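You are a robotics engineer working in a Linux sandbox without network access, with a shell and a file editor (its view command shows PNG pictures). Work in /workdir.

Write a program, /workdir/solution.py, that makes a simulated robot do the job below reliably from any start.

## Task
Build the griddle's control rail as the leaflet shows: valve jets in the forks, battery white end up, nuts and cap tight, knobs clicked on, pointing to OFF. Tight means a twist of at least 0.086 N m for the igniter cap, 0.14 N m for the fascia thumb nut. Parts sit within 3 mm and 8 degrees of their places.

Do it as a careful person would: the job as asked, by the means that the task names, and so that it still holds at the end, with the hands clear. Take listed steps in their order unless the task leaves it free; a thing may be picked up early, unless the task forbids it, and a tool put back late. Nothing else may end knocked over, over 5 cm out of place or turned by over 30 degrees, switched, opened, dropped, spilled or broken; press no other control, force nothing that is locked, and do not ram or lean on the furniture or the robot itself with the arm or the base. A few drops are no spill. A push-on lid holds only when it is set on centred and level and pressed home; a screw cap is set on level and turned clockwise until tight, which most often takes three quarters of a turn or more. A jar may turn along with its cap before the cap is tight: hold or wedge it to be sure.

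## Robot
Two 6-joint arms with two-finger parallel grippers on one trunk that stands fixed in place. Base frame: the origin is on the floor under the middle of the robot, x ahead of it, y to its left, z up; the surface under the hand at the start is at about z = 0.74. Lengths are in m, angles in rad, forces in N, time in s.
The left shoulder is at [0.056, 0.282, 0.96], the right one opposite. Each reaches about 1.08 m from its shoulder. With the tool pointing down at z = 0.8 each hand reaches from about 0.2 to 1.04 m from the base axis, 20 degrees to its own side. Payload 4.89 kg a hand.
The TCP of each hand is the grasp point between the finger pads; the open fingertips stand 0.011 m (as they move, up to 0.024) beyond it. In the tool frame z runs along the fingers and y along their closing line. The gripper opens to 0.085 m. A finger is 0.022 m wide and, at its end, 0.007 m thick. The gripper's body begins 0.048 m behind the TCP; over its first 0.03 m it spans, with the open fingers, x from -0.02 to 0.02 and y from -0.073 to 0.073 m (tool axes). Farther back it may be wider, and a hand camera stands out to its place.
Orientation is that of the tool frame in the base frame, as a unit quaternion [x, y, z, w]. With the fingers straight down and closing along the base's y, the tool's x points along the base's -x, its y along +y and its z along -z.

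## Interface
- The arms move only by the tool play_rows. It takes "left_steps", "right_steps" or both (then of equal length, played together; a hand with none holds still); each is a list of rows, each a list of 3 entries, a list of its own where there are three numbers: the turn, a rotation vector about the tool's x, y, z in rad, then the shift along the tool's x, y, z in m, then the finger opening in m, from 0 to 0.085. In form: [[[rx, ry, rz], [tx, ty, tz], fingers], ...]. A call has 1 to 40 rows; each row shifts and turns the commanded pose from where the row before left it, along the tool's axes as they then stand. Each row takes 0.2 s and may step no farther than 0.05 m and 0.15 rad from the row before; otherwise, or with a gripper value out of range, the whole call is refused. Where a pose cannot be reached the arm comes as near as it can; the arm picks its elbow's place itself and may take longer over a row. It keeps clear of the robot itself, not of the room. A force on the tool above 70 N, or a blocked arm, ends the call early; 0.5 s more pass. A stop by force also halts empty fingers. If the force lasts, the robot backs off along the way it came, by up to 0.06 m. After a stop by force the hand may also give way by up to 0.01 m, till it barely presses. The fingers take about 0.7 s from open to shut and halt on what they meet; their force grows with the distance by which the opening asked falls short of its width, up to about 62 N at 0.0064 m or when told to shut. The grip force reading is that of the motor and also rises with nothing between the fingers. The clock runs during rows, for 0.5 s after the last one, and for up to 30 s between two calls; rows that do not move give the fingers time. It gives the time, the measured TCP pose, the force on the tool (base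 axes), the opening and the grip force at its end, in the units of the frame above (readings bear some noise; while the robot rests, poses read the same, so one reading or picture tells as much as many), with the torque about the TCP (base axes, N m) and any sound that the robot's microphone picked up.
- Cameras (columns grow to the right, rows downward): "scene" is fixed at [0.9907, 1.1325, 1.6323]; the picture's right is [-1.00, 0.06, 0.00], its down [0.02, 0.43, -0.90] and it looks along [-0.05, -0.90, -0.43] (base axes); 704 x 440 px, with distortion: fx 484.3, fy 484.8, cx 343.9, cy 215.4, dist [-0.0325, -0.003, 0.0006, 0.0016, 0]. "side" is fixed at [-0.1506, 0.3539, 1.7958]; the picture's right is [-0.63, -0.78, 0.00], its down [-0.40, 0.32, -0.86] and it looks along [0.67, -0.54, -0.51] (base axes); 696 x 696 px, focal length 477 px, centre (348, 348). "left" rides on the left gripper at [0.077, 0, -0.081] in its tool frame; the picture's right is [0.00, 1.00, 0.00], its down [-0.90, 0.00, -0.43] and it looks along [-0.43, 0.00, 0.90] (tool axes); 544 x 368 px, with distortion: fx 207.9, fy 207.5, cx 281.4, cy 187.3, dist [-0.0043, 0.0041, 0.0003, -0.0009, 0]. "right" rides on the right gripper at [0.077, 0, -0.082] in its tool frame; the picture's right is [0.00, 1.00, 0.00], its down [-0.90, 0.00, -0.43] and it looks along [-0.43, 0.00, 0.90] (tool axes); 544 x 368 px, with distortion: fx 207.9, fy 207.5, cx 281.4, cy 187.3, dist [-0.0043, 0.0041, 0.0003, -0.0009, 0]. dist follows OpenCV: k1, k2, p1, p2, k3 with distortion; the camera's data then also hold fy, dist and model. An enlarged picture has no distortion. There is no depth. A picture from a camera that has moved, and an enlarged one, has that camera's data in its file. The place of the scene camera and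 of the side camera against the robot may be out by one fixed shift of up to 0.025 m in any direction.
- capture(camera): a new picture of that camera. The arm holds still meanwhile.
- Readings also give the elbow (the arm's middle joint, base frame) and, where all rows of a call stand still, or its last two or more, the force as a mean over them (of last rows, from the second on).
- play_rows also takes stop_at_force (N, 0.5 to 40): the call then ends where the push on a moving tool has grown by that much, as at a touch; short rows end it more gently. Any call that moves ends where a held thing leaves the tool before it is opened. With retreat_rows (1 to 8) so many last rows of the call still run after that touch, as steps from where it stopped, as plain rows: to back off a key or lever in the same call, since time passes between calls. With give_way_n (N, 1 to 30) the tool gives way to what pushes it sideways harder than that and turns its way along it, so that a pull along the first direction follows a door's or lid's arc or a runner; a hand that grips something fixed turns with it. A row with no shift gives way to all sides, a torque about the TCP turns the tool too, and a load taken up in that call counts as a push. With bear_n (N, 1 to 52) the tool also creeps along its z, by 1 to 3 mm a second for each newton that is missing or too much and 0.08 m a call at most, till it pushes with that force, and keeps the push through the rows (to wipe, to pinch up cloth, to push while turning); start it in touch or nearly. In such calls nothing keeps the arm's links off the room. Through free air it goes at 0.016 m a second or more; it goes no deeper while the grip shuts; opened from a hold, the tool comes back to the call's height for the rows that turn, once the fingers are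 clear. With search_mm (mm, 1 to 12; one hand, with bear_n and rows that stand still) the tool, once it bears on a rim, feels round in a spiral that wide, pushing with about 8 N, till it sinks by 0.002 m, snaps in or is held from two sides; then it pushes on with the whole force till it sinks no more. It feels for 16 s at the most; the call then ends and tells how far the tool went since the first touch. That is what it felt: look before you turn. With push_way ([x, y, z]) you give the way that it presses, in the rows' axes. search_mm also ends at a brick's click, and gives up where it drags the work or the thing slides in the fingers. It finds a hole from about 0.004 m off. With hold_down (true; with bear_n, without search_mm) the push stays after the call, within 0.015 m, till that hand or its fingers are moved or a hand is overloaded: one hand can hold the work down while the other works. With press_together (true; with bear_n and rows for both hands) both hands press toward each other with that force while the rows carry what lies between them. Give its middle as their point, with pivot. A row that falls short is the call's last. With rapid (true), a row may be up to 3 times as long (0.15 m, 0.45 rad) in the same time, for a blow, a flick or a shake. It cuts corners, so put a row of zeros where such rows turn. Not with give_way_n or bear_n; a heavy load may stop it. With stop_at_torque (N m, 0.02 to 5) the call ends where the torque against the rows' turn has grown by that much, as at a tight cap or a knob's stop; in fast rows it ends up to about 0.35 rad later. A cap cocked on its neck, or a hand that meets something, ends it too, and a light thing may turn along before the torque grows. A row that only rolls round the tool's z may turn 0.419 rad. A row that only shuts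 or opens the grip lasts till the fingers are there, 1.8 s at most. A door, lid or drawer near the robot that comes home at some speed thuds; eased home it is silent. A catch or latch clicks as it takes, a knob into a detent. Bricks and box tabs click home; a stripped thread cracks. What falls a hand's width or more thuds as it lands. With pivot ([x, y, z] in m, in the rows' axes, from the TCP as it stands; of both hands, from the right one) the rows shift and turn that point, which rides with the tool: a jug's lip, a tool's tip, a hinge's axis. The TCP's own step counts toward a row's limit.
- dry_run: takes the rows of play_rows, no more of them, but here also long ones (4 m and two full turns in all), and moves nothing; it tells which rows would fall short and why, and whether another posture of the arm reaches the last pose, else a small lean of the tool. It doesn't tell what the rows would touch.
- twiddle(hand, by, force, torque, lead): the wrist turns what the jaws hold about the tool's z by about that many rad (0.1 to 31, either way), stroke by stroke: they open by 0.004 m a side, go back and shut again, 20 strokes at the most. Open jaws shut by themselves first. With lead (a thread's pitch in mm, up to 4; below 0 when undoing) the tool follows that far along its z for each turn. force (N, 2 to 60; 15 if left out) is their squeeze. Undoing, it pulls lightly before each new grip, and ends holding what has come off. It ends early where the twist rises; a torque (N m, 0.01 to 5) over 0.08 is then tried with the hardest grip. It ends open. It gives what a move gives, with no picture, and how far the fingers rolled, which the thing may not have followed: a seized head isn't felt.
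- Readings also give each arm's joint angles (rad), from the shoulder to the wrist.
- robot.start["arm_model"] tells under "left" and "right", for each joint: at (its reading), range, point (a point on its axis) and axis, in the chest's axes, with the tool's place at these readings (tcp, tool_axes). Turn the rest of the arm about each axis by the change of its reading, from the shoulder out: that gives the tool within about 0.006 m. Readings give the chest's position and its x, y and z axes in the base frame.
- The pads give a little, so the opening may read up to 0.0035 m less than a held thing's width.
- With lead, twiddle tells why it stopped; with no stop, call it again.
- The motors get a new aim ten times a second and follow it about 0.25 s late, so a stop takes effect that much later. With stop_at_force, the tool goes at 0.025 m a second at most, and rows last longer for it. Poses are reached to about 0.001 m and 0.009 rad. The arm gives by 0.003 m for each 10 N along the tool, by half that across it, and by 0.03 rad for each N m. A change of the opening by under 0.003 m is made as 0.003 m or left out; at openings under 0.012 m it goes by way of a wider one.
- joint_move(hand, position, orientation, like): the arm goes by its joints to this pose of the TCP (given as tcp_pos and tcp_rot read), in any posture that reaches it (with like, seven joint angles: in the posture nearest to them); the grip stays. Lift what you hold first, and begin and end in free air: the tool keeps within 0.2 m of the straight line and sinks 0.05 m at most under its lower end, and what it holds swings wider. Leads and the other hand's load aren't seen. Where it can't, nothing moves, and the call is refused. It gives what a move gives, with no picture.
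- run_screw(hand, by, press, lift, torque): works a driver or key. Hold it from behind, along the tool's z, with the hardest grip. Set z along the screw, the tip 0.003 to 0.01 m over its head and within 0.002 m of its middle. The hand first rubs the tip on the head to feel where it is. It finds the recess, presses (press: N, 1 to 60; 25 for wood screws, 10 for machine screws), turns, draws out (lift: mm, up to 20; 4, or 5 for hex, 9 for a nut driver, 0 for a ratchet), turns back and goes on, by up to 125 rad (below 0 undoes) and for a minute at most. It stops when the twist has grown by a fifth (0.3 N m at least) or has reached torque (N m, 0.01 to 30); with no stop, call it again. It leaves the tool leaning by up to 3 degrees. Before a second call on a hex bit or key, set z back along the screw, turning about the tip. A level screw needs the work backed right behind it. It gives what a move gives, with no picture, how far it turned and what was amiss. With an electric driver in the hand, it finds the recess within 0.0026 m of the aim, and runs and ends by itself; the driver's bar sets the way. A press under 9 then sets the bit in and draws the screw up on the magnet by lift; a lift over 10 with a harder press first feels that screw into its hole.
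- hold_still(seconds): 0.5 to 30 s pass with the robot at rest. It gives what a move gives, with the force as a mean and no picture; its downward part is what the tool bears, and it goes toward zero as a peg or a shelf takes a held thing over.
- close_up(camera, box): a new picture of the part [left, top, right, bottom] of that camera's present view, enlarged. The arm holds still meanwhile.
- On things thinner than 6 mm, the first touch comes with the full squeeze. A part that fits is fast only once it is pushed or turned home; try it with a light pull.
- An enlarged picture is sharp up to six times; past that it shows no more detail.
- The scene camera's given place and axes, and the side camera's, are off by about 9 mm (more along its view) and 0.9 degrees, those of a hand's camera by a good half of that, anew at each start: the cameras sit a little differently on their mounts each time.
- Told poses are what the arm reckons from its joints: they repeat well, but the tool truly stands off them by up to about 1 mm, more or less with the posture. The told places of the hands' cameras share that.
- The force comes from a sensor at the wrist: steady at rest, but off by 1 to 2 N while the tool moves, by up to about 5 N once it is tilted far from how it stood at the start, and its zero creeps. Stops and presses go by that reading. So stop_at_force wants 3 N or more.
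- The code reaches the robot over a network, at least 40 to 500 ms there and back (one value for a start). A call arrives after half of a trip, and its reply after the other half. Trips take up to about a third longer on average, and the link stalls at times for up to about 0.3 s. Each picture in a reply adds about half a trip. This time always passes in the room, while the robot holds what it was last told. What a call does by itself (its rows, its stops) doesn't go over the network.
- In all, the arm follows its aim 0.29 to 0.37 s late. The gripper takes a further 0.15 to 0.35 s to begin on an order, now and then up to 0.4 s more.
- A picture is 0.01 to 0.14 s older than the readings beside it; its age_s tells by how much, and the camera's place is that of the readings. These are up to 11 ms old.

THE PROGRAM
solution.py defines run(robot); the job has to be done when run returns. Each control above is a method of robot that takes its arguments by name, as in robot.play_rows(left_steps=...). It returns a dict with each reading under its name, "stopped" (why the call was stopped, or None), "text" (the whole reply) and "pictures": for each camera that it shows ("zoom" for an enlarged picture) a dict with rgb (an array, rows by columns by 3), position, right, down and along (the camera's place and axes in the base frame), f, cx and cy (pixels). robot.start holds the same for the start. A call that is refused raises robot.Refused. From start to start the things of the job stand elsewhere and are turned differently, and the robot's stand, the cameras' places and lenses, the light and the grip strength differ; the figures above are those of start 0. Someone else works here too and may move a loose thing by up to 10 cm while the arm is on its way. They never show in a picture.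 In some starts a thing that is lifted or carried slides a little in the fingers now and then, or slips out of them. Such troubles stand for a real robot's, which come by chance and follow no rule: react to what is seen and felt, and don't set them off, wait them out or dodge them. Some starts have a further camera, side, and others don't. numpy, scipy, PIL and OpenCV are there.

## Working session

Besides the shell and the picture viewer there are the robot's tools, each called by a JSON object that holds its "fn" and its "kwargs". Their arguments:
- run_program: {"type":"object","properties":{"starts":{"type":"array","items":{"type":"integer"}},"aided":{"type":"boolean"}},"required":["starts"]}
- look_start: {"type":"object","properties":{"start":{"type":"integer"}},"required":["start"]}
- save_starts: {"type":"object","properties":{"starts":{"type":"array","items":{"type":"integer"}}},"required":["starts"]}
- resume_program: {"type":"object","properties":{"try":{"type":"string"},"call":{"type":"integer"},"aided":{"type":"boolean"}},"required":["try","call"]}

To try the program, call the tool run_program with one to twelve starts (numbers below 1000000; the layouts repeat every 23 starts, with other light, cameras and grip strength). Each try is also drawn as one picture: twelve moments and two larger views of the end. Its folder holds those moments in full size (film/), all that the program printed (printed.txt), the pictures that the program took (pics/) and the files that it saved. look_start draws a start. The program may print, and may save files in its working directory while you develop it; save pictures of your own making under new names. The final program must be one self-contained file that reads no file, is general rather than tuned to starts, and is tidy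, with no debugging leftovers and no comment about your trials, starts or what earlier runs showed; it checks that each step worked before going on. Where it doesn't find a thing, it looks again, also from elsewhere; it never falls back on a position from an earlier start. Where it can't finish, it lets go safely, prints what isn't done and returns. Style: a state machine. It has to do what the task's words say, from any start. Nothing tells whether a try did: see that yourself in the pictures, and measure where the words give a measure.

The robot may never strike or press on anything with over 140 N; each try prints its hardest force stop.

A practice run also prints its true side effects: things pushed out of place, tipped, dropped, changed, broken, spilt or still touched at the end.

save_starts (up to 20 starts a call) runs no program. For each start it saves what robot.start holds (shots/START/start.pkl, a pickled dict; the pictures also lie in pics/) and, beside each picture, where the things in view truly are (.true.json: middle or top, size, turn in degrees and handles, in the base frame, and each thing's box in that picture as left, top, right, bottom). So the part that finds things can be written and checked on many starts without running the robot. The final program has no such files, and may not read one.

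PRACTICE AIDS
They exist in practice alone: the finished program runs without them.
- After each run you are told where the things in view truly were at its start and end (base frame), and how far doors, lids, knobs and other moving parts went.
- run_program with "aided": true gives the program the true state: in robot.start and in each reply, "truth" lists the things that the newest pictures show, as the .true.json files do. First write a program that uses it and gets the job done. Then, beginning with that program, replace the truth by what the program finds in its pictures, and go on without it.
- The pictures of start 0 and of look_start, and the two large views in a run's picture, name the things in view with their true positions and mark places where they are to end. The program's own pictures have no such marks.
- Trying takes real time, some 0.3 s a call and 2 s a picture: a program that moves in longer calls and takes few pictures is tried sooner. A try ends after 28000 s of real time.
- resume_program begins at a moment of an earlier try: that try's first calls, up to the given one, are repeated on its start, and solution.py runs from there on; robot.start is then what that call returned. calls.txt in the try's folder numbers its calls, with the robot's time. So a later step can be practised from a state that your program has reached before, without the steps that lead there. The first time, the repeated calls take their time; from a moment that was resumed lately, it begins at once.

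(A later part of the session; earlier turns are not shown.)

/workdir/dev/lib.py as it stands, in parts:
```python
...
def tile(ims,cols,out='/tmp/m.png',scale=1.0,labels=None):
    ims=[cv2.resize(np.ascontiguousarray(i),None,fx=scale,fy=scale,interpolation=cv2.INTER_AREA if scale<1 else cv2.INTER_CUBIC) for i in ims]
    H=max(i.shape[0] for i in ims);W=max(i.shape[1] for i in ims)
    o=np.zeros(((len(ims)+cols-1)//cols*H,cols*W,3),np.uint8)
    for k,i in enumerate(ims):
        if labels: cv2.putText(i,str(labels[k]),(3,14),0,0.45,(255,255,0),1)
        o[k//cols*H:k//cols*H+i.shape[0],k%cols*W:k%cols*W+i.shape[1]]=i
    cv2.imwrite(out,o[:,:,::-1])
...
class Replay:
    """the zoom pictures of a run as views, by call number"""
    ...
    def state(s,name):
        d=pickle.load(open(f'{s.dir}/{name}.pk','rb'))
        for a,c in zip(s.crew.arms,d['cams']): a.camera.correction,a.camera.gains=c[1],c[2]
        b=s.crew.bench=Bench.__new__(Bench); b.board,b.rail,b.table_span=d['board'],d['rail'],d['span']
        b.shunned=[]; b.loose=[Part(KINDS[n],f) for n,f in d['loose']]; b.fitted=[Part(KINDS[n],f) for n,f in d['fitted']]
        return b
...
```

View /workdir/runs/037_start117/film.png

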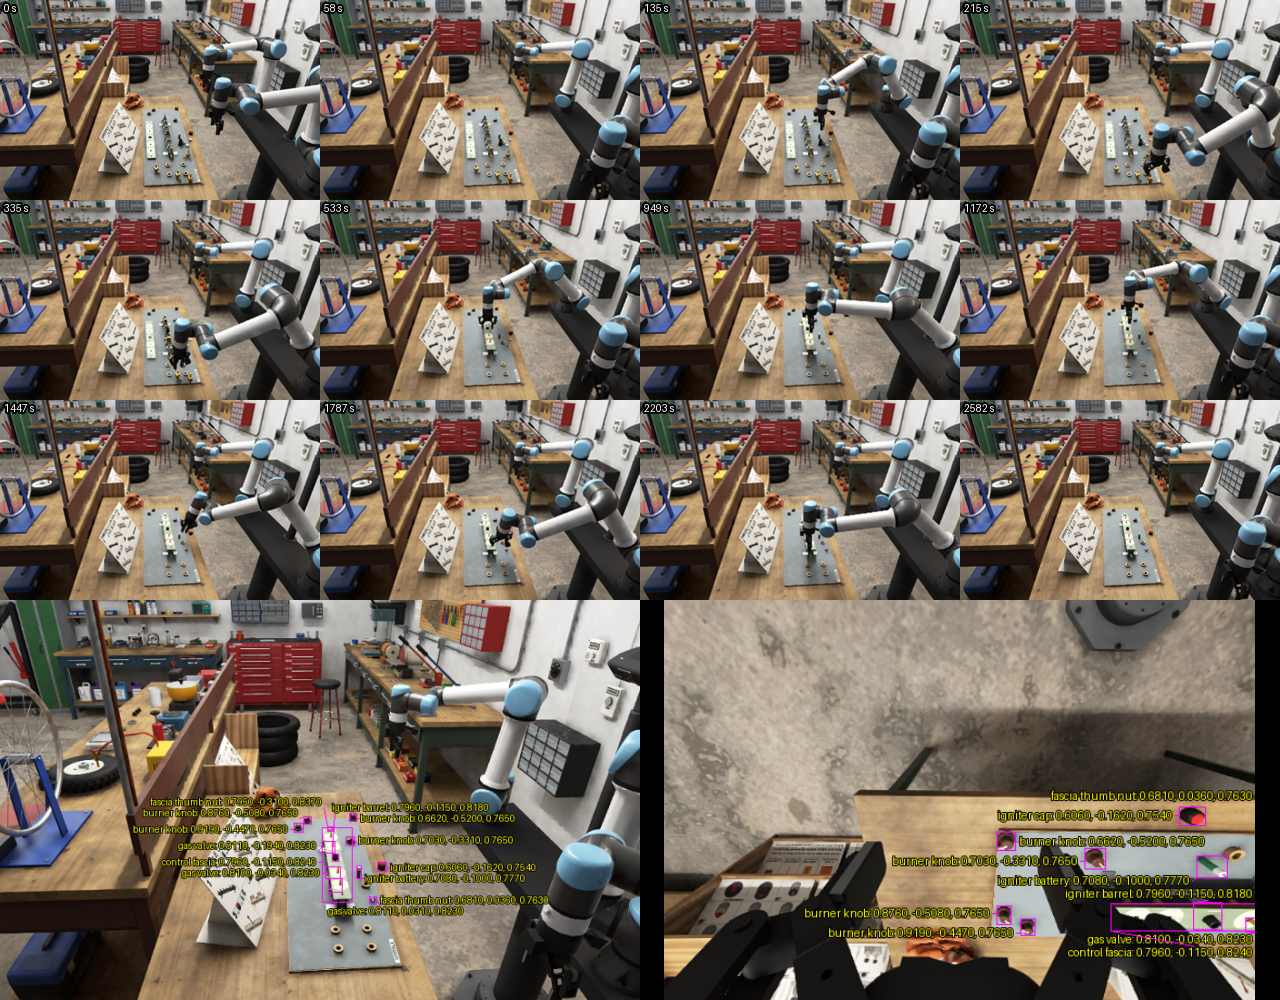

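```bash
cd /workdir/runs/037_start117; sed -n 535,566p log.txt | cut -c1-260; sed -n 797,826p log.txt | cut -c1-260; ls pics | grep -v json | sed -n 1,400p | tr '\n' ' ' | cut -c1-1500; cat ../../dev/sh.py; cat ../../dev/lib.py
```

```text
[304]    * close_up right t=None
[305]    . 6 r  [ 830.9 -184.3 1048.2] F [-1.1  0.3 -0.1] M [-0.08 -0.11 -0.02] w 0.0853 
[306]    * close_up right t=None
[307]    . 7 r  [ 830.  -434.  1048.9] F [-0.2 -0.2 -0.4] M [ 0.01 -0.01 -0.01] w 0.0853 
[308]    * close_up right t=None
[308] track 0.77 [-0.    0.   -0.05  0.04  0.18  0.61]
[308] still there knob [ 919.8 -446.   766.8] yaw -104.0 tilt 0.0 s 0.79 0.8448
[308] still there knob [ 877.4 -506.8  766.7] yaw 38.0 tilt 0.0 s 0.81 0.8922
[308] still there knob [ 704.4 -329.6  766.9] yaw 48.2 tilt 0.0 s 0.82 0.8114
[308] still there battery [709.3 -98.9 778.6] yaw 96.9 tilt 0.0 s 0.92 0.8786
[308] still there cap [ 607.1 -160.9  755.4] yaw 110.6 tilt 0.0 s 0.89 0.847
[308] still there knob [ 663.2 -519.8  766.4] yaw -57.3 tilt 0.0 s 0.81 0.8138
[309]    . 12 r  [714.1 -81.1 881. ] F [-0.4 -0.3 -0.3] M [ 0.03 -0.05 -0.04] w 0.0853 
[310]    * close_up right t=None
[311]    . 10 r  [ 698.6 -121.1  868.1] F [ 0.   0.3 -0.6] M [-0.03  0.01 -0.03] w 0.0853 
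[312]    * close_up right t=None
[312] inspect [ 0.7087 -0.0807  0.765 ] ['nut'] nut [703.3 -76.9 766. ] yaw -173.5 tilt 106.2 s 0.47
[313]    . 16 r  [ 479.8 -600.3 1048.4] F [ 0.2  0.3 -0.8] M [-0.06  0.05 -0.02] w 0.0853 
[314]    . 15 l  [664.5  21.5 880.2] F [-0.4  0.5  0.2] M [-0.08 -0.03  0.01] w 0.0853 
[315]    * close_up left t=None
[316]    . 10 l  [649.3  63.2 868.4] F [-0.8 -0.3  0.1] M [ 0.04 -0.12  0.  ] w 0.0853 
[317]    * close_up left t=None
[317] inspect [0.6608 0.0228 0.765 ] ['nut', 'barrel', 'cap'] nut [660.4  22.3 759.5] yaw 82.0 tilt 180.0 s 0.57
[318]    . 10 l  [671.8  35.7 880.2] F [-0.2  0.4 -0.4] M [-0.06 -0.01  0.01] w 0.0853 
[319]    * close_up left t=None
[320]    . 10 l  [656.1  77.3 868.8] F [-0.5 -0.1  0.1] M [ 0.01 -0.08  0.  ] w 0.0853 
[321]    * close_up left t=None
[321] inspect [0.6677 0.0366 0.765 ] ['nut', 'battery'] nut [660.5  22.4 759.7] yaw 23.9 tilt 180.0 s 0.58
[322]    . 10 l  [820.1 119.  880.3] F [-0.6  0.4  0.3] M [-0.07 -0.09  0.  ] w 0.0853 
[323]    * close_up left t=None
[324]    . 10 l  [804.3 159.4 868.2] F [-0.7 -0.3  0.1] M [ 0.04 -0.08  0.01] w 0.0853 
[325]    * close_up left t=None
[492] truth [('gas valve', [0.81, -0.034, 0.823], -88.0, 0, [0.792, 0.854]), ('gas valve', [0.811, -0.194, 0.823], -88.0, 0, [0.792, 0.854]), ('gas valve', [0.811, -0.259, 0.823], -88.0, 0, [0.792, 0.854]), ('gas valve', [0.811, 0.031, 0.823], -88.0, 0, [0.792
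[492] STATE choose
[492] MOVE nut [660.3  22.3 759.5] yaw 100.6 tilt 180.0 s 0.58 ('left', False, 0.004) [0.6838 0.0431 0.7663]
[492] STATE pick
[493]    . 24 l  [647.2  93.3 809.5] F [-2.4 -2.  -1.3] M [-0.04 -0.21  0.31] w 0.0328 
[494]    * close_up left t=None
[494] refound nut [660.4  22.5 759.5] yaw 101.4 tilt 180.0 s 0.52 [ 0.1198  0.117  -0.0314]
[495]    . 2 l  [649.   88.8 807.2] F [-2.  -1.8 -1.4] M [-0.09 -0.16  0.26] w 0.0328 
[496]    > 13 l {'stop_at_force': 5} [658.6  38.  777.6] F [-1.9 -1.4 -0.8] M [-0.03 -0.15  0.24] w 0.0328 
[497]    . 2 l  [658.6  38.1 777.7] F [-2.  -1.6 -1.4] M [-0.1  -0.17  0.24] w 0.0328 
[498]    . 1 l  [658.4  37.  777.7] F [-1.7 -1.7 -1.2] M [-0.07 -0.14  0.22] w 0.022 
[498] shut 0.0215 0.022
[499]    > 7 l {'stop_at_force': 11} [658.   37.2 807.4] F [-2.  -2.  -2.6] M [-0.17 -0.21  0.24] w 0.022 
[499] STATE set_down
[500]    . 24 l  [683.5  54.4 810.6] F [-1.1 -1.  -1.1] M [ 0.03 -0.14  0.07] w 0.022 
[501]    * close_up left t=None
[501] hold 0.72 0.72 0.72 [-0.    0.01  0.45 -1.75  0.11  1.39] [-0.48  0.18 -0.24]
[501] off centre left 0.5602
[502]    . 2 l  [683.3  54.1 805.4] F [-0.7 -0.4 -0.6] M [ 0.   -0.08  0.05] w 0.022 
[503]    > 4 l {'stop_at_force': 4} [682.8  54.2 785.5] F [-0.2 -0.9 -0.6] M [ 0.05 -0.03  0.03] w 0.022 
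[504]    > 10 l {'stop_at_force': 3} [683.1  54.2 778.9] F [-0.1 -1.2  0.8] M [ 0.06 -0.04  0.03] w 0.022 stopped in row 10 (left hand): the force on the tool changed by as much as was asked
[505]    . 1 l  [683.1  54.2 778.9] F [-0.4 -0.7  0. ] M [ 0.06 -0.06  0.03] w 0.0345 
[506]    . 4 l  [682.4  86.7 834.7] F [-0.8 -0.7 -0.8] M [-0.02 -0.1   0.05] w 0.0345 
[507]    . 13 l  [688.3  34.6 881.3] F [-0.6 -0.2 -0.1] M [ 0.02 -0.07 -0.01] w 0.0853 
[508]    * close_up left t=None
[509]    . 10 l  [672.2  75.7 868.8] F [-0.6 -0.3 -0.2] M [ 0.04 -0.08  0.  ] w 0.0853 
[510]    * close_up left t=None
[510] inspect [0.6839 0.0353 0.7663] ['nut'] none
[510] STATE choose
[510] SETBACK no loose nut is known
000_left.png 000_right.png 000_scene.png 000_side.png 004_zoom.png 006_zoom.png 010_zoom.png 013_zoom.png 015_zoom.png 018_zoom.png 020_zoom.png 023_zoom.png 026_zoom.png 028_zoom.png 031_zoom.png 033_zoom.png 037_zoom.png 040_zoom.png 042_zoom.png 045_zoom.png 047_zoom.png 050_zoom.png 052_zoom.png 056_zoom.png 059_zoom.png 062_zoom.png 064_zoom.png 067_zoom.png 069_zoom.png 072_zoom.png 074_zoom.png 077_zoom.png 079_zoom.png 082_zoom.png 084_zoom.png 087_zoom.png 089_zoom.png 092_zoom.png 094_zoom.png 096_zoom.png 099_zoom.png 1000_zoom.png 1002_zoom.png 1004_zoom.png 1006_zoom.png 1008_zoom.png 1010_zoom.png 1012_zoom.png 1014_zoom.png 1016_zoom.png 1018_zoom.png 1020_zoom.png 1022_zoom.png 1025_zoom.png 1027_zoom.png 1029_zoom.png 102_zoom.png 1031_zoom.png 1034_zoom.png 1038_zoom.png 1040_zoom.png 1043_zoom.png 1045_zoom.png 1047_zoom.png 1049_zoom.png 1051_zoom.png 1053_zoom.png 1055_zoom.png 1057_zoom.png 1059_zoom.png 105_zoom.png 1061_zoom.png 1063_zoom.png 1066_zoom.png 1068_zoom.png 1070_zoom.png 1072_zoom.png 1074_zoom.png 1076_zoom.png 1078_zoom.png 107_zoom.png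 1080_zoom.png 1082_zoom.png 1084_zoom.png 1086_zoom.png 1088_zoom.png 1090_zoom.png 1093_zoom.png 1096_zoom.png 1098_zoom.png 109_zoom.png 1100_zoom.png 1102_zoom.png 1104_zoom.png 1106_zoom.png 1108_zoom.png 1110_zoom.png 1112_zoom.png 1114_zoom.png 1116_zoom.png 1118_zoom.png 1120_zoom.png 1122_zoom.png 1124_zoom.png 1126_zoom.png 1128_zoom.png 112_zoom.png 1130_zoom.png 1132_zoom.png 1134_zoom.png 1136
import cv2,numpy as np,sys
cols=int(sys.argv[1]); sc=float(sys.argv[2]); ims=[cv2.resize(cv2.imread(f),(int(544*sc),int(368*sc)),interpolation=cv2.INTER_AREA) for f in sys.argv[3:]]
for i,f in zip(ims,sys.argv[3:]): cv2.putText(i,f.split('/')[-1][:-4],(3,14),0,0.45,(0,255,255),1)
while len(ims)%cols: ims.append(ims[0]*0)
cv2.imwrite('/tmp/m.png',np.vstack([np.hstack(ims[k:k+cols]) for k in range(0,len(ims),cols)]))
"""dev helpers: loads the sources into this namespace"""
import glob as _g, pickle, time, sys
for _f in sorted(_g.glob('/workdir/dev/src/*.py')):
    exec(compile(open(_f).read(), _f, 'exec'))
np.set_printoptions(precision=4, suppress=True, linewidth=160)
def load(n):
    d=pickle.load(open(f'/workdir/data/{n}.pkl','rb')); s=d['start']
    cams={h:Camera(s['pictures'][h],pose(Rotation.from_quat(s[h+'_tcp_rot']).as_matrix(),s[h+'_tcp_pos'])) for h in HANDS}
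    for v in d['views']: v['view']=View(v['picture'],cams[v['hand']],v['opening'])
    d['cams']=cams
    return d
def tile(ims,cols,out='/tmp/m.png',scale=1.0,labels=None):
    ims=[cv2.resize(np.ascontiguousarray(i),None,fx=scale,fy=scale,interpolation=cv2.INTER_AREA if scale<1 else cv2.INTER_CUBIC) for i in ims]
    H=max(i.shape[0] for i in ims);W=max(i.shape[1] for i in ims)
    o=np.zeros(((len(ims)+cols-1)//cols*H,cols*W,3),np.uint8)
    for k,i in enumerate(ims):
        if labels: cv2.putText(i,str(labels[k]),(3,14),0,0.45,(255,255,0),1)
        o[k//cols*H:k//cols*H+i.shape[0],k%cols*W:k%cols*W+i.shape[1]]=i
    cv2.imwrite(out,o[:,:,::-1])
def overlay(view,items,zoom=1,others=()):
    im=cv2.resize(view.rgb,None,fx=zoom,fy=zoom,interpolation=cv2.INTER_CUBIC) if zoom!=1 else view.rgb.copy()
    for shape,frame in items:
        e=Edges.of(shape,frame,view,others).seek(0.7*MM)
        for p,s in zip((e.pixels+0.5)*zoom-0.5,e.support()):
            cv2.circle(im,tuple(np.round(p*16).astype(int)),16,(0,255,0) if s>0.5 else (255,0,255),-1,cv2.LINE_AA,4)
    return im
def load_cal(n):
    d=load(n); q,cal=pickle.load(open('/workdir/data/cal.pk','rb'))
    for h in HANDS: d['cams'][h].correction=cal[n,h]
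    return d
def hulls(view,shape,frame,im=None):
    im=view.rgb.copy() if im is None else im
    for s in shape.solids:
        p,z=view.project(carry(frame,s.corners))
        if z.min()>0.005: cv2.polylines(im,[cv2.convexHull(np.round(p).astype(np.int32))],True,(0,255,0),1)
    return im
def load2(n):
    d=load(n); cal=pickle.load(open('/workdir/data/cal2.pk','rb'))
    for h in HANDS: _,d['cams'][h].correction,d['cams'][h].gains=cal[n,h]
    d['rail']=pose(None,[*cal[n,'right'][0][:2,3],0.752]); return d
def tw(a,b): return np.r_[np.degrees(turn_between(a,b)),1000*(b[:3,3]-a[:3,3])].round(2)
def trace(*a): pass
def describe(p): return p and f"{p.kind.name} {np.round(carry(p.frame,(p.kind.shape.corners.min(0)+p.kind.shape.corners.max(0))/2)*1000,1)} yaw {np.degrees(np.arctan2(p.frame[1,0],p.frame[0,0])):.1f} tilt {np.degrees(p.tilt):.1f} s {p.score:.2f}"
import json as _json
def snap(*a): pass
def run_views(run,state):
    """views of a run's zoom pictures (in order), with the calibration of a saved state"""
    s=pickle.load(open(state,'rb')); cams=[]
    for c in s['cams']:
        cam=Camera.__new__(Camera); cam.mount,cam.correction,cam.gains,cam.focal,cam.middle,cam.size=c; cams.append(cam)
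    return s,cams,sorted(_g.glob(f'/workdir/runs/{run}/pics/*_zoom.png'))
def view_of(path,cam,opening):
    j=_json.load(open(path[:-4]+'.json')); j['rgb']=cv2.imread(path)[...,::-1]; return View(j,cam,opening)
def run_pics(run,state='state1.pk'):
    """{call number: (path, camera)} of a run's zoom pictures, and the state"""
    s,cams,paths=run_views(run,f'/workdir/runs/{run}/{state}')
    log=[l for l in open(f'/workdir/runs/{run}/log.txt')]; out={}; k=0; w={'l':.085,'r':.085}
    import re
    for l in log:
        m=re.match(r'\[(\d+)\]    [.>] \S+ ([lr]) .* w ([\d.]+)',l)
        if m: w[m[2]]=float(m[3])
        m=re.match(r'\[(\d+)\]    \* close_up (\w+)',l)
        if m: out[int(m[1])]=(paths[k],cams[m[2]=='right'],w[m[2][0]]); k+=1
    return (lambda n: view_of(*out[n])),s
def keep(*a,**k): pass
def kept(path):
    d=pickle.load(open(path,'rb')); cam=Camera.__new__(Camera); cam.mount,cam.correction,cam.gains,cam.focal,cam.middle,cam.size=d['cam']; T=d['told']
    d['view']=View(dict(rgb=cv2.imdecode(d['png'],1),right=T[:3,0],down=T[:3,1],along=T[:3,2],position=T[:3,3],f=d['focal'],cx=d['middle'][0]+.5,cy=d['middle'][1]+.5),cam,d['opening']); return d
import re as _re, os as _os
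class Replay:
    """the zoom pictures of a run as views, by call number"""
    def __init__(s,run):
        s.dir=f'/workdir/runs/{run}'; n=int(run.split('start')[1])
        st=pickle.load(open(s.dir+'/start.pk' if _os.path.exists(s.dir+'/start.pk') else f'/workdir/shots/{n}/start.pkl','rb'))
        class R: start=st
        s.crew=Crew(R); s.cams={a.hand:a.camera for a in s.crew.arms}
        paths=sorted(_g.glob(s.dir+'/pics/*_zoom.png'),key=lambda p:int(_os.path.basename(p).split('_')[0])); s.shots={}; k=0; w={'l':.085,'r':.085}
        s.log=open(s.dir+'/log.txt').read().splitlines()
        for l in s.log:
            m=_re.match(r'\[(\d+)\]    [.>] \S+ ([lr]) .* w ([\d.]+)',l)
            if m: w[m[2]]=float(m[3])
            m=_re.match(r'\[(\d+)\]    \* close_up (\w+)',l)
            if m and k<len(paths): s.shots[int(m[1])]=(paths[k],s.cams[m[2]],w[m[2][0]]); k+=1
    def __call__(s,a,b=None): return view_of(*s.shots[a]) if b is None else [s(n) for n in s.shots if a<=n<=b]
    def state(s,name):
        d=pickle.load(open(f'{s.dir}/{name}.pk','rb'))
        for a,c in zip(s.crew.arms,d['cams']): a.camera.correction,a.camera.gains=c[1],c[2]
        b=s.crew.bench=Bench.__new__(Bench); b.board,b.rail,b.table_span=d['board'],d['rail'],d['span']
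        b.shunned=[]; b.loose=[Part(KINDS[n],f) for n,f in d['loose']]; b.fitted=[Part(KINDS[n],f) for n,f in d['fitted']]
        return b
def truth_of(*a): pass
NAMES={'gas valve':'valve','igniter barrel':'barrel','control fascia':'fascia','fascia thumb nut':'nut','igniter battery':'battery','igniter cap':'cap','burner knob':'knob'}
def first_survey(run):
    """calibrated first survey of a run: replay, bench, views, truth (cached)"""
    r=Replay(run); path=r.dir+'/cal.pk'; calls=list(r.shots); sv=[r(n) for n in calls[:5]]
    if not _os.path.exists(path):
        board=find_board(sv,TABLE_LEVEL)
        for c in r.cams.values(): balance(c,sv,board)
        board,rail=calibrate(board,board,sv,(16,12,9,6,4,3)); out=[]
        g=[r(n) for n in calls[5:19]]
        for h in ('right','left'): out.append(measure_camera(board,rail,[v for v in g+sv if v.camera is r.cams[h]]))
        rail=flattened(blend(out[0][1],out[1][1],0.5),(out[0][1][2,3]+out[1][1][2,3])/2)
        b=Bench(flattened(blend(out[0][0],out[1][0],0.5),rail[2,3]),rail,sv)
        pickle.dump(dict(board=b.board,rail=b.rail,span=b.table_span,loose=[],fitted=[],cams=[(0,r.cams[h].correction,r.cams[h].gains) for h in HANDS]),open(path,'wb'))
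    b=r.state('cal')
    T=eval(next(l for l in r.log if ' truth [' in l).split(' truth ')[1])
    return r,b,sv,[(NAMES[t[0]],np.array(t[1]),t[3]) for t in T if t[0] in NAMES]
```

```bash
cd /workdir/dev; cat src/50_search.py
```

```text
# --------------------------------------------------------------------------
# Finding loose parts
# --------------------------------------------------------------------------

PART_MATERIALS = ("brass", "black", "red", "brown", "green", "white", "steel", "sage")
GOOD_SCORE, FAIR_SCORE = 0.6, 0.45


@dataclass
class Seed:
    """A patch of a picture that nothing known explains."""
    point: np.ndarray
    kinds: list
    promise: float


class Chart:
    """A view on a coarse grid: the evidence for each material, and for edges in each direction."""

    PITCH, DIRECTIONS, BORDER = 1.4 * MM, 6, 70

    def __init__(self, view, bench, bodies):
        self.view, self.bench = view, bench
        distance = np.linalg.norm(view.on_level((view.size - 1) / 2, bench.level + 0.015) - view.eye)
        self.zoom = min(1.0, distance / (view.focal * self.PITCH))
        self.size = np.round(view.size * self.zoom).astype(int)
        colours = colours_of(cv2.resize(view.balanced(), self.size, interpolation=cv2.INTER_AREA))
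        self.alike = likeness(colours)
        pixels = (np.dstack(np.meshgrid(*map(np.arange, self.size))) + 0.5) / self.zoom - 0.5
        places = view.on_level(pixels, bench.level)
        self.off_table = ~bench.on_table(view.on_level(pixels, bench.level - BOARD_HEIGHT), -2 * MM)
        on_plate = bench.over(NAME_PLATE, places, 4 * MM)
        grounds = (("mat", bench.on_board(places, 6 * MM)), ("wood", ~bench.on_board(places, -5 * MM)), ("white", on_plate))
        self.ground = np.max([np.where(there, self.alike[MATERIALS.index(name)], -3) for name, there in grounds], axis=0)
        lightness, plain = colours[..., 2], bench.on_board(places, -4 * MM) & ~on_plate
        self.sharp = (np.hypot(*np.gradient(lightness)) > 0.04) & plain
        bends = [4 * ndimage.gaussian_filter(lightness, 2, order) for order in ((2, 0), (0, 2), (1, 1))]
        self.pitted = ((bends[0] + bends[1]) / 2 - np.hypot((bends[0] - bends[1]) / 2, bends[2]) > 0.05) & plain
        self.hidden = cv2.dilate(view.outlines(view.blockers, self.zoom), disc(2)) > 0
        self.explain(bodies)

    def explain(self, bodies):
        """Takes the given shapes as known."""
        self.known = (cv2.dilate(self.view.outlines(bodies, self.zoom), disc(2.4)) > 0) | self.off_table
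        best = self.alike[[MATERIALS.index(name) for name in PART_MATERIALS]].max(axis=0)
        evidence = np.clip(np.minimum(self.alike - self.ground, self.alike - best + 2.5) / 2, -1, 1)
        self.evidence = (np.where(self.known, np.minimum(evidence, 0.2), evidence) * ~self.hidden).astype(np.float32)
        unknown = ~self.known & ~self.hidden
        rough = cv2.morphologyEx((self.sharp & unknown).astype(np.uint8), cv2.MORPH_CLOSE, disc(3)) > 0
        pits = cv2.dilate((self.pitted & unknown).astype(np.uint8), disc(6)) > 0
        self.odd = ((best > self.ground + 1.5) | rough | pits) & unknown
        self.__dict__.pop("layers", None)

    def seeds(self):
        """The middles of the patches that nothing known explains, each with the kinds of part that it may be."""
        odd = cv2.morphologyEx(self.odd.astype(np.uint8), cv2.MORPH_OPEN, disc(1)) > 0

        def density(mask):
            return cv2.GaussianBlur((mask & odd).astype(np.float32), (0, 0), 4.5)

        def share_of(names):
            return density(np.any([self.evidence[MATERIALS.index(name)] > 0.6 for name in names], axis=0))

        def peaks(image, least):
            return np.argwhere((image > least) & (image == cv2.dilate(image, disc(9))))

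        shares = {kind: share_of(kind.telltales) for kind in KINDS.values() if kind.telltales}
        coloured, seeds = share_of(("brass", "black", "red", "brown", "green")), []
        for cell in np.vstack([peaks(coloured, 0.1), peaks(density(odd) - coloured + 2 * density(self.pitted), 0.15)]):
            pixel = (cell[::-1] + 0.5) / self.zoom - 0.5
            ranks = {kind: float(share[tuple(cell)]) for kind, share in shares.items()}
            if coloured[tuple(cell)] < 0.25 and self.bench.missing(KINDS["nut"]):
                ranks[KINDS["nut"]] += 2.5 * self.nut_match(self.view.on_level(pixel, self.bench.level + 0.003))
            kinds = sorted((kind for kind in ranks if ranks[kind] > 0.08), key=ranks.get, reverse=True)
            if kinds:
                ground = self.bench.ground(self.view.on_level(pixel, self.bench.level + 0.012))
                seeds.append(Seed(self.view.on_level(pixel, ground + 0.012), kinds, min(ranks[kinds[0]], 1)))
        return seeds

    def nut_match(self, centre):
        """A nut is as grey as the board, so only its edges give it away."""
        rotations = [np.eye(3)] + [swing(Z, axis) for axis in sphere_points(40)]
        return max(self.match(NUT, pose(rotation, centre - rotation @ NUT.centre), 6).max() for rotation in rotations) - 0.06

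    def layers(self):
        tones = cv2.resize(self.view.tones, 2 * self.size, interpolation=cv2.INTER_AREA)
        across, down = (cv2.Sobel(tones, cv2.CV_32F, *order, scale=0.125) for order in ((1, 0), (0, 1)))
        doubled = np.mean((across + 1j * down) ** 2, axis=2)
        slope = np.sqrt(np.abs(doubled))
        strength = slope ** 2 / (slope ** 2 + 0.045 ** 2)
        edges = []
        for direction in np.arange(self.DIRECTIONS) * np.pi / self.DIRECTIONS:
            layer = strength * np.maximum(0, np.cos(np.angle(doubled) - 2 * direction)) ** 2
            layer = cv2.GaussianBlur(cv2.resize(layer.astype(np.float32), self.size, interpolation=cv2.INTER_AREA),
                                     (0, 0), 0.7)
            edges.append((layer - 0.7 * cv2.blur(layer, (13, 13))) * np.where(self.known, 0.4, 1) * ~self.hidden)
        layers = np.concatenate([edges, self.evidence]).astype(np.float32)
        return np.pad(layers, ((0, 0), (self.BORDER,) * 2, (self.BORDER,) * 2))

    def match(self, shape, frame, half):
        """How well a shape at a pose matches, for each shift of it in the chart by up to half."""
        edges, faces = shape.aspect(carry(inverse(frame), self.view.eye))
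        points = np.vstack([shape.edge_points[edges], shape.face_points[faces],
                            shape.edge_points[edges] + MM * shape.tangents[edges]])
        pixels = (self.view.project(carry(frame, points))[0] + 0.5) * self.zoom - 0.5
        count = len(edges) + len(faces)
        runs = pixels[count:] - pixels[:len(edges)]
        directions = np.round(np.arctan2(-runs[:, 0], runs[:, 1]) / np.pi * self.DIRECTIONS) % self.DIRECTIONS
        layers = np.concatenate([directions.astype(int), self.DIRECTIONS + shape.face_materials[faces]])
        windows = np.lib.stride_tricks.sliding_window_view(self.layers, (2 * half + 1,) * 2, axis=(1, 2))
        corners = np.clip(np.round(pixels[:count]).astype(int) + self.BORDER - half, 0,
                          np.array(windows.shape[2:0:-1]) - 1)
        patches = windows[layers, corners[:, 1], corners[:, 0]]
        return patches[:len(edges)].mean(axis=0) + 0.3 * patches[len(edges):].mean(axis=0)

    def colour_support(self, shape, frame):
        """How well the colours bear a shape out, less what looks like more of it just outside its outline."""
        faces = shape.seen_faces(carry(inverse(frame), self.view.eye))
        pixels = (self.view.project(carry(frame, shape.face_points[faces]))[0] + 0.5) * self.zoom
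        columns, rows = np.clip(pixels.astype(int), 0, self.size - 1).T
        materials = shape.face_materials[faces]
        inside = np.minimum(self.evidence[materials, rows, columns] + 0.4, 1).mean()
        outline = self.view.outlines([(shape, frame)], self.zoom)
        ring = cv2.dilate(outline, disc(3)) > cv2.dilate(outline, disc(1))
        spill = np.any(self.evidence[np.unique(materials)][:, ring] > 0.6, axis=0).mean() if ring.any() else 1.0
        return float(inside - 1.5 * spill)


def orientations(kind, upright):
    """The orientations to try: standing only, or all the others."""
    step = np.radians(10 if upright else 18)
    spins = [turn(Z, angle) for angle in np.arange(0, kind.period - 0.01, step)] or [np.eye(3)]
    if upright:
        return spins
    axes = np.vstack([sphere_points(150 if kind.period else 400), circle_points(24), -Z])
    return [swing(Z, axis) @ spin for axis in axes for spin in spins]


def likely_poses(shape, rotations, charts, point, span, lows, most):
    """The best few poses of a shape near a point, with its lowest corner at one of the given levels."""
    across = np.arange(-span, span + MM, 1.5 * MM)
    heights = np.arange(min(lows), max(lows) + shape.radius + 2 * MM, 2 * MM)
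    centres = np.stack(np.meshgrid(heights, point[0] + across, point[1] + across, indexing="ij"), -1)[..., [1, 2, 0]]
    middle = np.array([point[0], point[1], np.mean(lows) + 0.6 * shape.radius])
    lookups = []
    for chart in charts:
        shifts = np.round((chart.view.project(centres)[0] - chart.view.project(middle)[0]) * chart.zoom).astype(int)
        half = min(np.abs(shifts).max(), 40)
        columns, rows = np.moveaxis(np.clip(shifts + half, 0, 2 * half), -1, 0)
        lookups.append((chart, half, rows * (2 * half + 1) + columns))
    found = []
    for rotation in rotations:
        rise = -np.min((shape.corners - shape.centre) @ rotation[2])
        floors = np.unique(np.round((np.array(lows) + rise - heights[0]) / (2 * MM)).astype(int))
        frame = pose(rotation, middle - rotation @ shape.centre)
        total = sum(chart.match(shape, frame, half).ravel()[index[floors]] for chart, half, index in lookups)
        found.append((total.max(), shifted(frame, centres[floors].reshape(-1, 3)[total.argmax()] - middle)))
    chosen = []
    for _, frame in sorted(found, key=lambda entry: -entry[0]):
        if all(np.trace(frame[:3, :3].T @ other[:3, :3]) < 2.85 for other in chosen):
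            chosen.append(frame)
            if len(chosen) == most:
                break
    return chosen


def respun(shape, frame, views, others=()):
    """Only a knob's pointer and the corners of the barrel's foot show their spin, so it is searched for in steps."""
    for span, step in {KNOB: ((30, 3), (2, 0.5)), BARREL: ((45, 3), (2, 0.5))}.get(shape, ()):
        frame = max((frame @ pose(turn(Z, angle)) for angle in np.radians(np.arange(-span, span + 0.1, step))),
                    key=lambda frame: edge_support(shape, frame, views, others))
    return frame


def verdict(part, charts, bench, others):
    """A score for a part at its pose: about 0.7 for a true one."""
    shape, frame = part.body
    views = [chart.view for chart in charts]
    edges = edge_support(shape, frame, views, others)
    if shape is FASCIA:  # its edges say enough, unless it may be mistaken by one dial
        return edges * all(edge_support(shape, shifted(frame, along * frame[:3, 1]), views, others) < edges
                           for along in (DIAL_PITCH, -DIAL_PITCH))
    if any(np.linalg.norm(carry(place, other.centre) - part.centre) < 0.01 for other, place in others if other is shape):
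        return 0.0
    colours = np.mean([chart.colour_support(shape, frame) for chart in charts])
    points = carry(frame, shape.face_points[::5])
    play = min([bench.clearance(shape, frame)]
               + [np.percentile(other.depths(carry(inverse(place), points)), 3) for other, place in others
                  if np.linalg.norm(carry(place, other.centre) - part.centre) < other.radius + shape.radius])
    return edges + 0.3 * (min(colours, 0.6) - 0.6) - 40 * max(-play - 0.002, 0) - 5 * max(play - 0.003, 0)


def settled(kind, guess, charts, bench, others, reaches=(4, 3, 2, 1.3, 0.8, 0.6)):
    """The part fitted to the charts' views. One that nearly stands on a level is set down flat."""
    shape, views = kind.shape, [chart.view for chart in charts]
    part = Part(kind, fit(shape, guess, views, FREE, reaches, others=others))
    part.score = verdict(part, charts, bench, others)
    if abs(part.frame[2, 2]) > np.cos(0.14):
        frame = pose(swing(part.frame[:3, 2], Z * np.sign(part.frame[2, 2])) @ part.frame[:3, :3])
        frame = shifted(frame, part.centre - carry(frame, shape.centre))
        frame = shifted(frame, -bench.clearance(shape, frame) * Z)
        flat = Part(kind, fit(shape, frame, views, slack(1e-4, 0.3, 0.01, 0.0007), (1.5, 1, 0.6), np.eye(3), others))
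        flat.score = verdict(flat, charts, bench, others) + 0.02
        if flat.score > part.score - 0.03:
            return flat
    return part


def identify(kinds, point, charts, bench, others, span=0.024):
    """The part that best explains the charts near a point, or None."""
    grounds = bench.footing(point + (span + 0.02) * np.vstack([circle_points(8), np.zeros(3)]))
    grounds = grounds[grounds > grounds.max() - 2 * BOARD_HEIGHT]
    near = [(shape, frame) for shape, frame in others
            if shape.depths(carry(inverse(frame), point[None]))[0] < span + 0.05]
    best = None
    for upright in (True, False):
        lows = np.unique(grounds) if upright else np.arange(grounds.min(), grounds.max() + MM, 4 * MM)
        for kind in kinds:
            for guess in likely_poses(kind.shape, orientations(kind, upright), charts, point, span, lows,
                                      3 if upright else 10):
                part = settled(kind, guess, charts, bench, near)
                if best is None or part.score > best.score:
                    best = part
        if best is not None and best.score > GOOD_SCORE:
            break
    if best is None:
        return None
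    best.frame = respun(*best.body, [chart.view for chart in charts], near)
    if not best.kind.period:  # a round part's frame gets a level y axis, along which the fingers can close
        best.frame = best.frame @ pose(turn(Z, np.arctan2(best.frame[2, 1], best.frame[2, 0])))
    best.score = verdict(best, charts, bench, near) + 0.02
    return best if best.score > FAIR_SCORE else None


def right_way_round(frame, views):
    """The fascia's pose or its reverse, whichever has the red HI marks toward +y and IGNITE toward -x."""
    patch = np.array([(x, y, 0) for x in np.arange(-3, 3.1, 0.5) for y in np.arange(-3, 3.1, 0.5)])
    marks = [(patch + (0, y + 20.5, 10.8), patch + (0, y - 20.5, 10.8), 0) for y in SOCKETS]
    marks.append((patch * (0.7, 3.5, 1) + (-21, 0, 10.8), patch * (0.7, 3.5, 1) + (21, 0, 10.8), 1))
    lead = 0.0
    for view in views:
        colours = colours_of(view.balanced())
        for *places, channel in marks:
            places = [carry(frame, place * MM) for place in places]
            if all(view.shows(place).all() for place in places):
                here, opposite = (View.sample(colours, view.project(place)[0])[:, channel].mean() for place in places)
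                lead += here - opposite
    return frame if lead > 0 else frame @ pose(turn(Z, np.pi))


def rested(frame, bench):
    """The fascia's pose with all four of its corners on the ground, if they nearly are."""
    corners = carry(frame, FASCIA.corners[np.abs(FASCIA.corners[:, 2]) < MM])
    feet = np.column_stack([corners[:, :2], bench.ground(corners, -2 * MM)])
    if np.abs(feet - corners).max() > 5 * MM:
        return frame
    rotation = Rotation.align_vectors(feet - feet.mean(axis=0), corners - corners.mean(axis=0))[0].as_matrix()
    return pose(rotation, feet.mean(axis=0)) @ pose(None, -corners.mean(axis=0)) @ frame


def find_fascia(views, bench, heights, others):
    """The fascia, with its face at about one of those heights over the board, or None.

    It is found by its long green face with the four pale dials.
    """
    def pattern(x, y):
        return 1.5 * (within(x, y, FASCIA_SPAN) & (off_sockets(x, y) > 0.028)) - 0.5 * within(x, y, FASCIA_SPAN, 0.016)

    sage, green, found = MATERIALS.index("sage"), [], []
    for view in views:
        alike = likeness(colours_of(cv2.pyrDown(view.balanced())))
        green.append(np.clip(alike[sage] - np.delete(alike, sage, 0).max(axis=0) + 0.5, 0, 1))
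    for height in heights:
        grid = Grid(shifted(bench.board, height * Z), (-0.3, 0.32), (-0.8, 0.75), 0.004)
        found.append(grid.best_fit(grid.mosaic(views, green), pattern, 0.24, np.radians(np.arange(-90, 90, 1.5))))
    trace("fascia matches", [round(match, 2) for match, _ in found])  #dev
    fits = [fit(FASCIA, shifted(frame, (drop - FASCIA_TOP) * Z) @ pose(turn(Y, roll)), views,
                slack(0.1, 0.05, 0.01, 0.004), (8, 6, 4, 3, 2, 1.5, 1), others=others)
            for match, frame in found if match > 0.15
            for drop, roll in ((0.005, 0), (-0.007, 0), (0, 0.2), (0, -0.2))]
    best = max((Part(KINDS["fascia"], frame, edge_support(FASCIA, frame, views, others)) for frame in fits),
               key=lambda part: part.score, default=None)
    if best is None or best.score < 0.35:
        return None
    best.frame = rested(right_way_round(best.frame, views), bench)
    return best


def still_there(part, charts, bench):
    """Whether the charts that show a part's place still show the part."""
    shape, frame = part.body
    others = bench.bodies(without=[part])
    points = carry(frame, shape.face_points[::7])
    charts = [chart for chart in charts if chart.view.shows(points, others=others).mean() > 0.3]
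    if not charts:
        return True
    views = [chart.view for chart in charts]
    found = Part(part.kind, fit(shape, frame, views, slack(0.01, 0.03, 0.002, 0.001), (2, 1.5, 1), np.eye(3), others))
    trace("still there", describe(part), verdict(found, charts, bench, others))  #dev
    return verdict(found, charts, bench, others) > FAIR_SCORE


def track_assembly(bench, views, point, freedom, reaches, others=()):
    """Follows the rail, with what is on it, to where the views show it. Returns its motion."""
    motion = displacement(bench.assembly(), pose(None, point), views, freedom, reaches, others)
    support = joint_support(moved(bench.assembly(), motion), views, others)
    trace("track", round(support, 2), tw(pose(None, point), motion @ pose(None, point)))  #dev
    if support < 0.48:
        raise Setback("the rail is not where it was")
    bench.move_assembly(motion)
    return motion


def find_assembly(bench, views):
    """Finds the rail in views of the whole bench, wherever it may have got to."""
    freedom, reaches = slack(1e-4, 0.03, 0.01, 0.001), (9, 6, 4, 3, 2, 1.3, 1)
    try:
        track_assembly(bench, views, bench.rail[:3, 3], freedom, reaches)
    except Setback:
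        if bench.cover is None:
            bench.move_assembly(find_bar(views, bench.board) @ inverse(bench.rail))
        elif found := find_fascia(views, bench, [bench.deck[1] - bench.level], []):
            bench.move_assembly(found.frame @ inverse(bench.cover.frame))
        track_assembly(bench, views, bench.rail[:3, 3], freedom, reaches)
```

```bash
cd /workdir/dev; cat > _z.py <<'E'
from lib import *
r=Replay('037_start117'); b=r.state('state7')
ims=[r(n).rgb for n in (315,317,494,508,510,526,528,894)]
tile(ims,3,scale=0.9,labels=(315,317,494,508,510,526,528,894))
E
python3 _z.py
```

```text
(no output)
```

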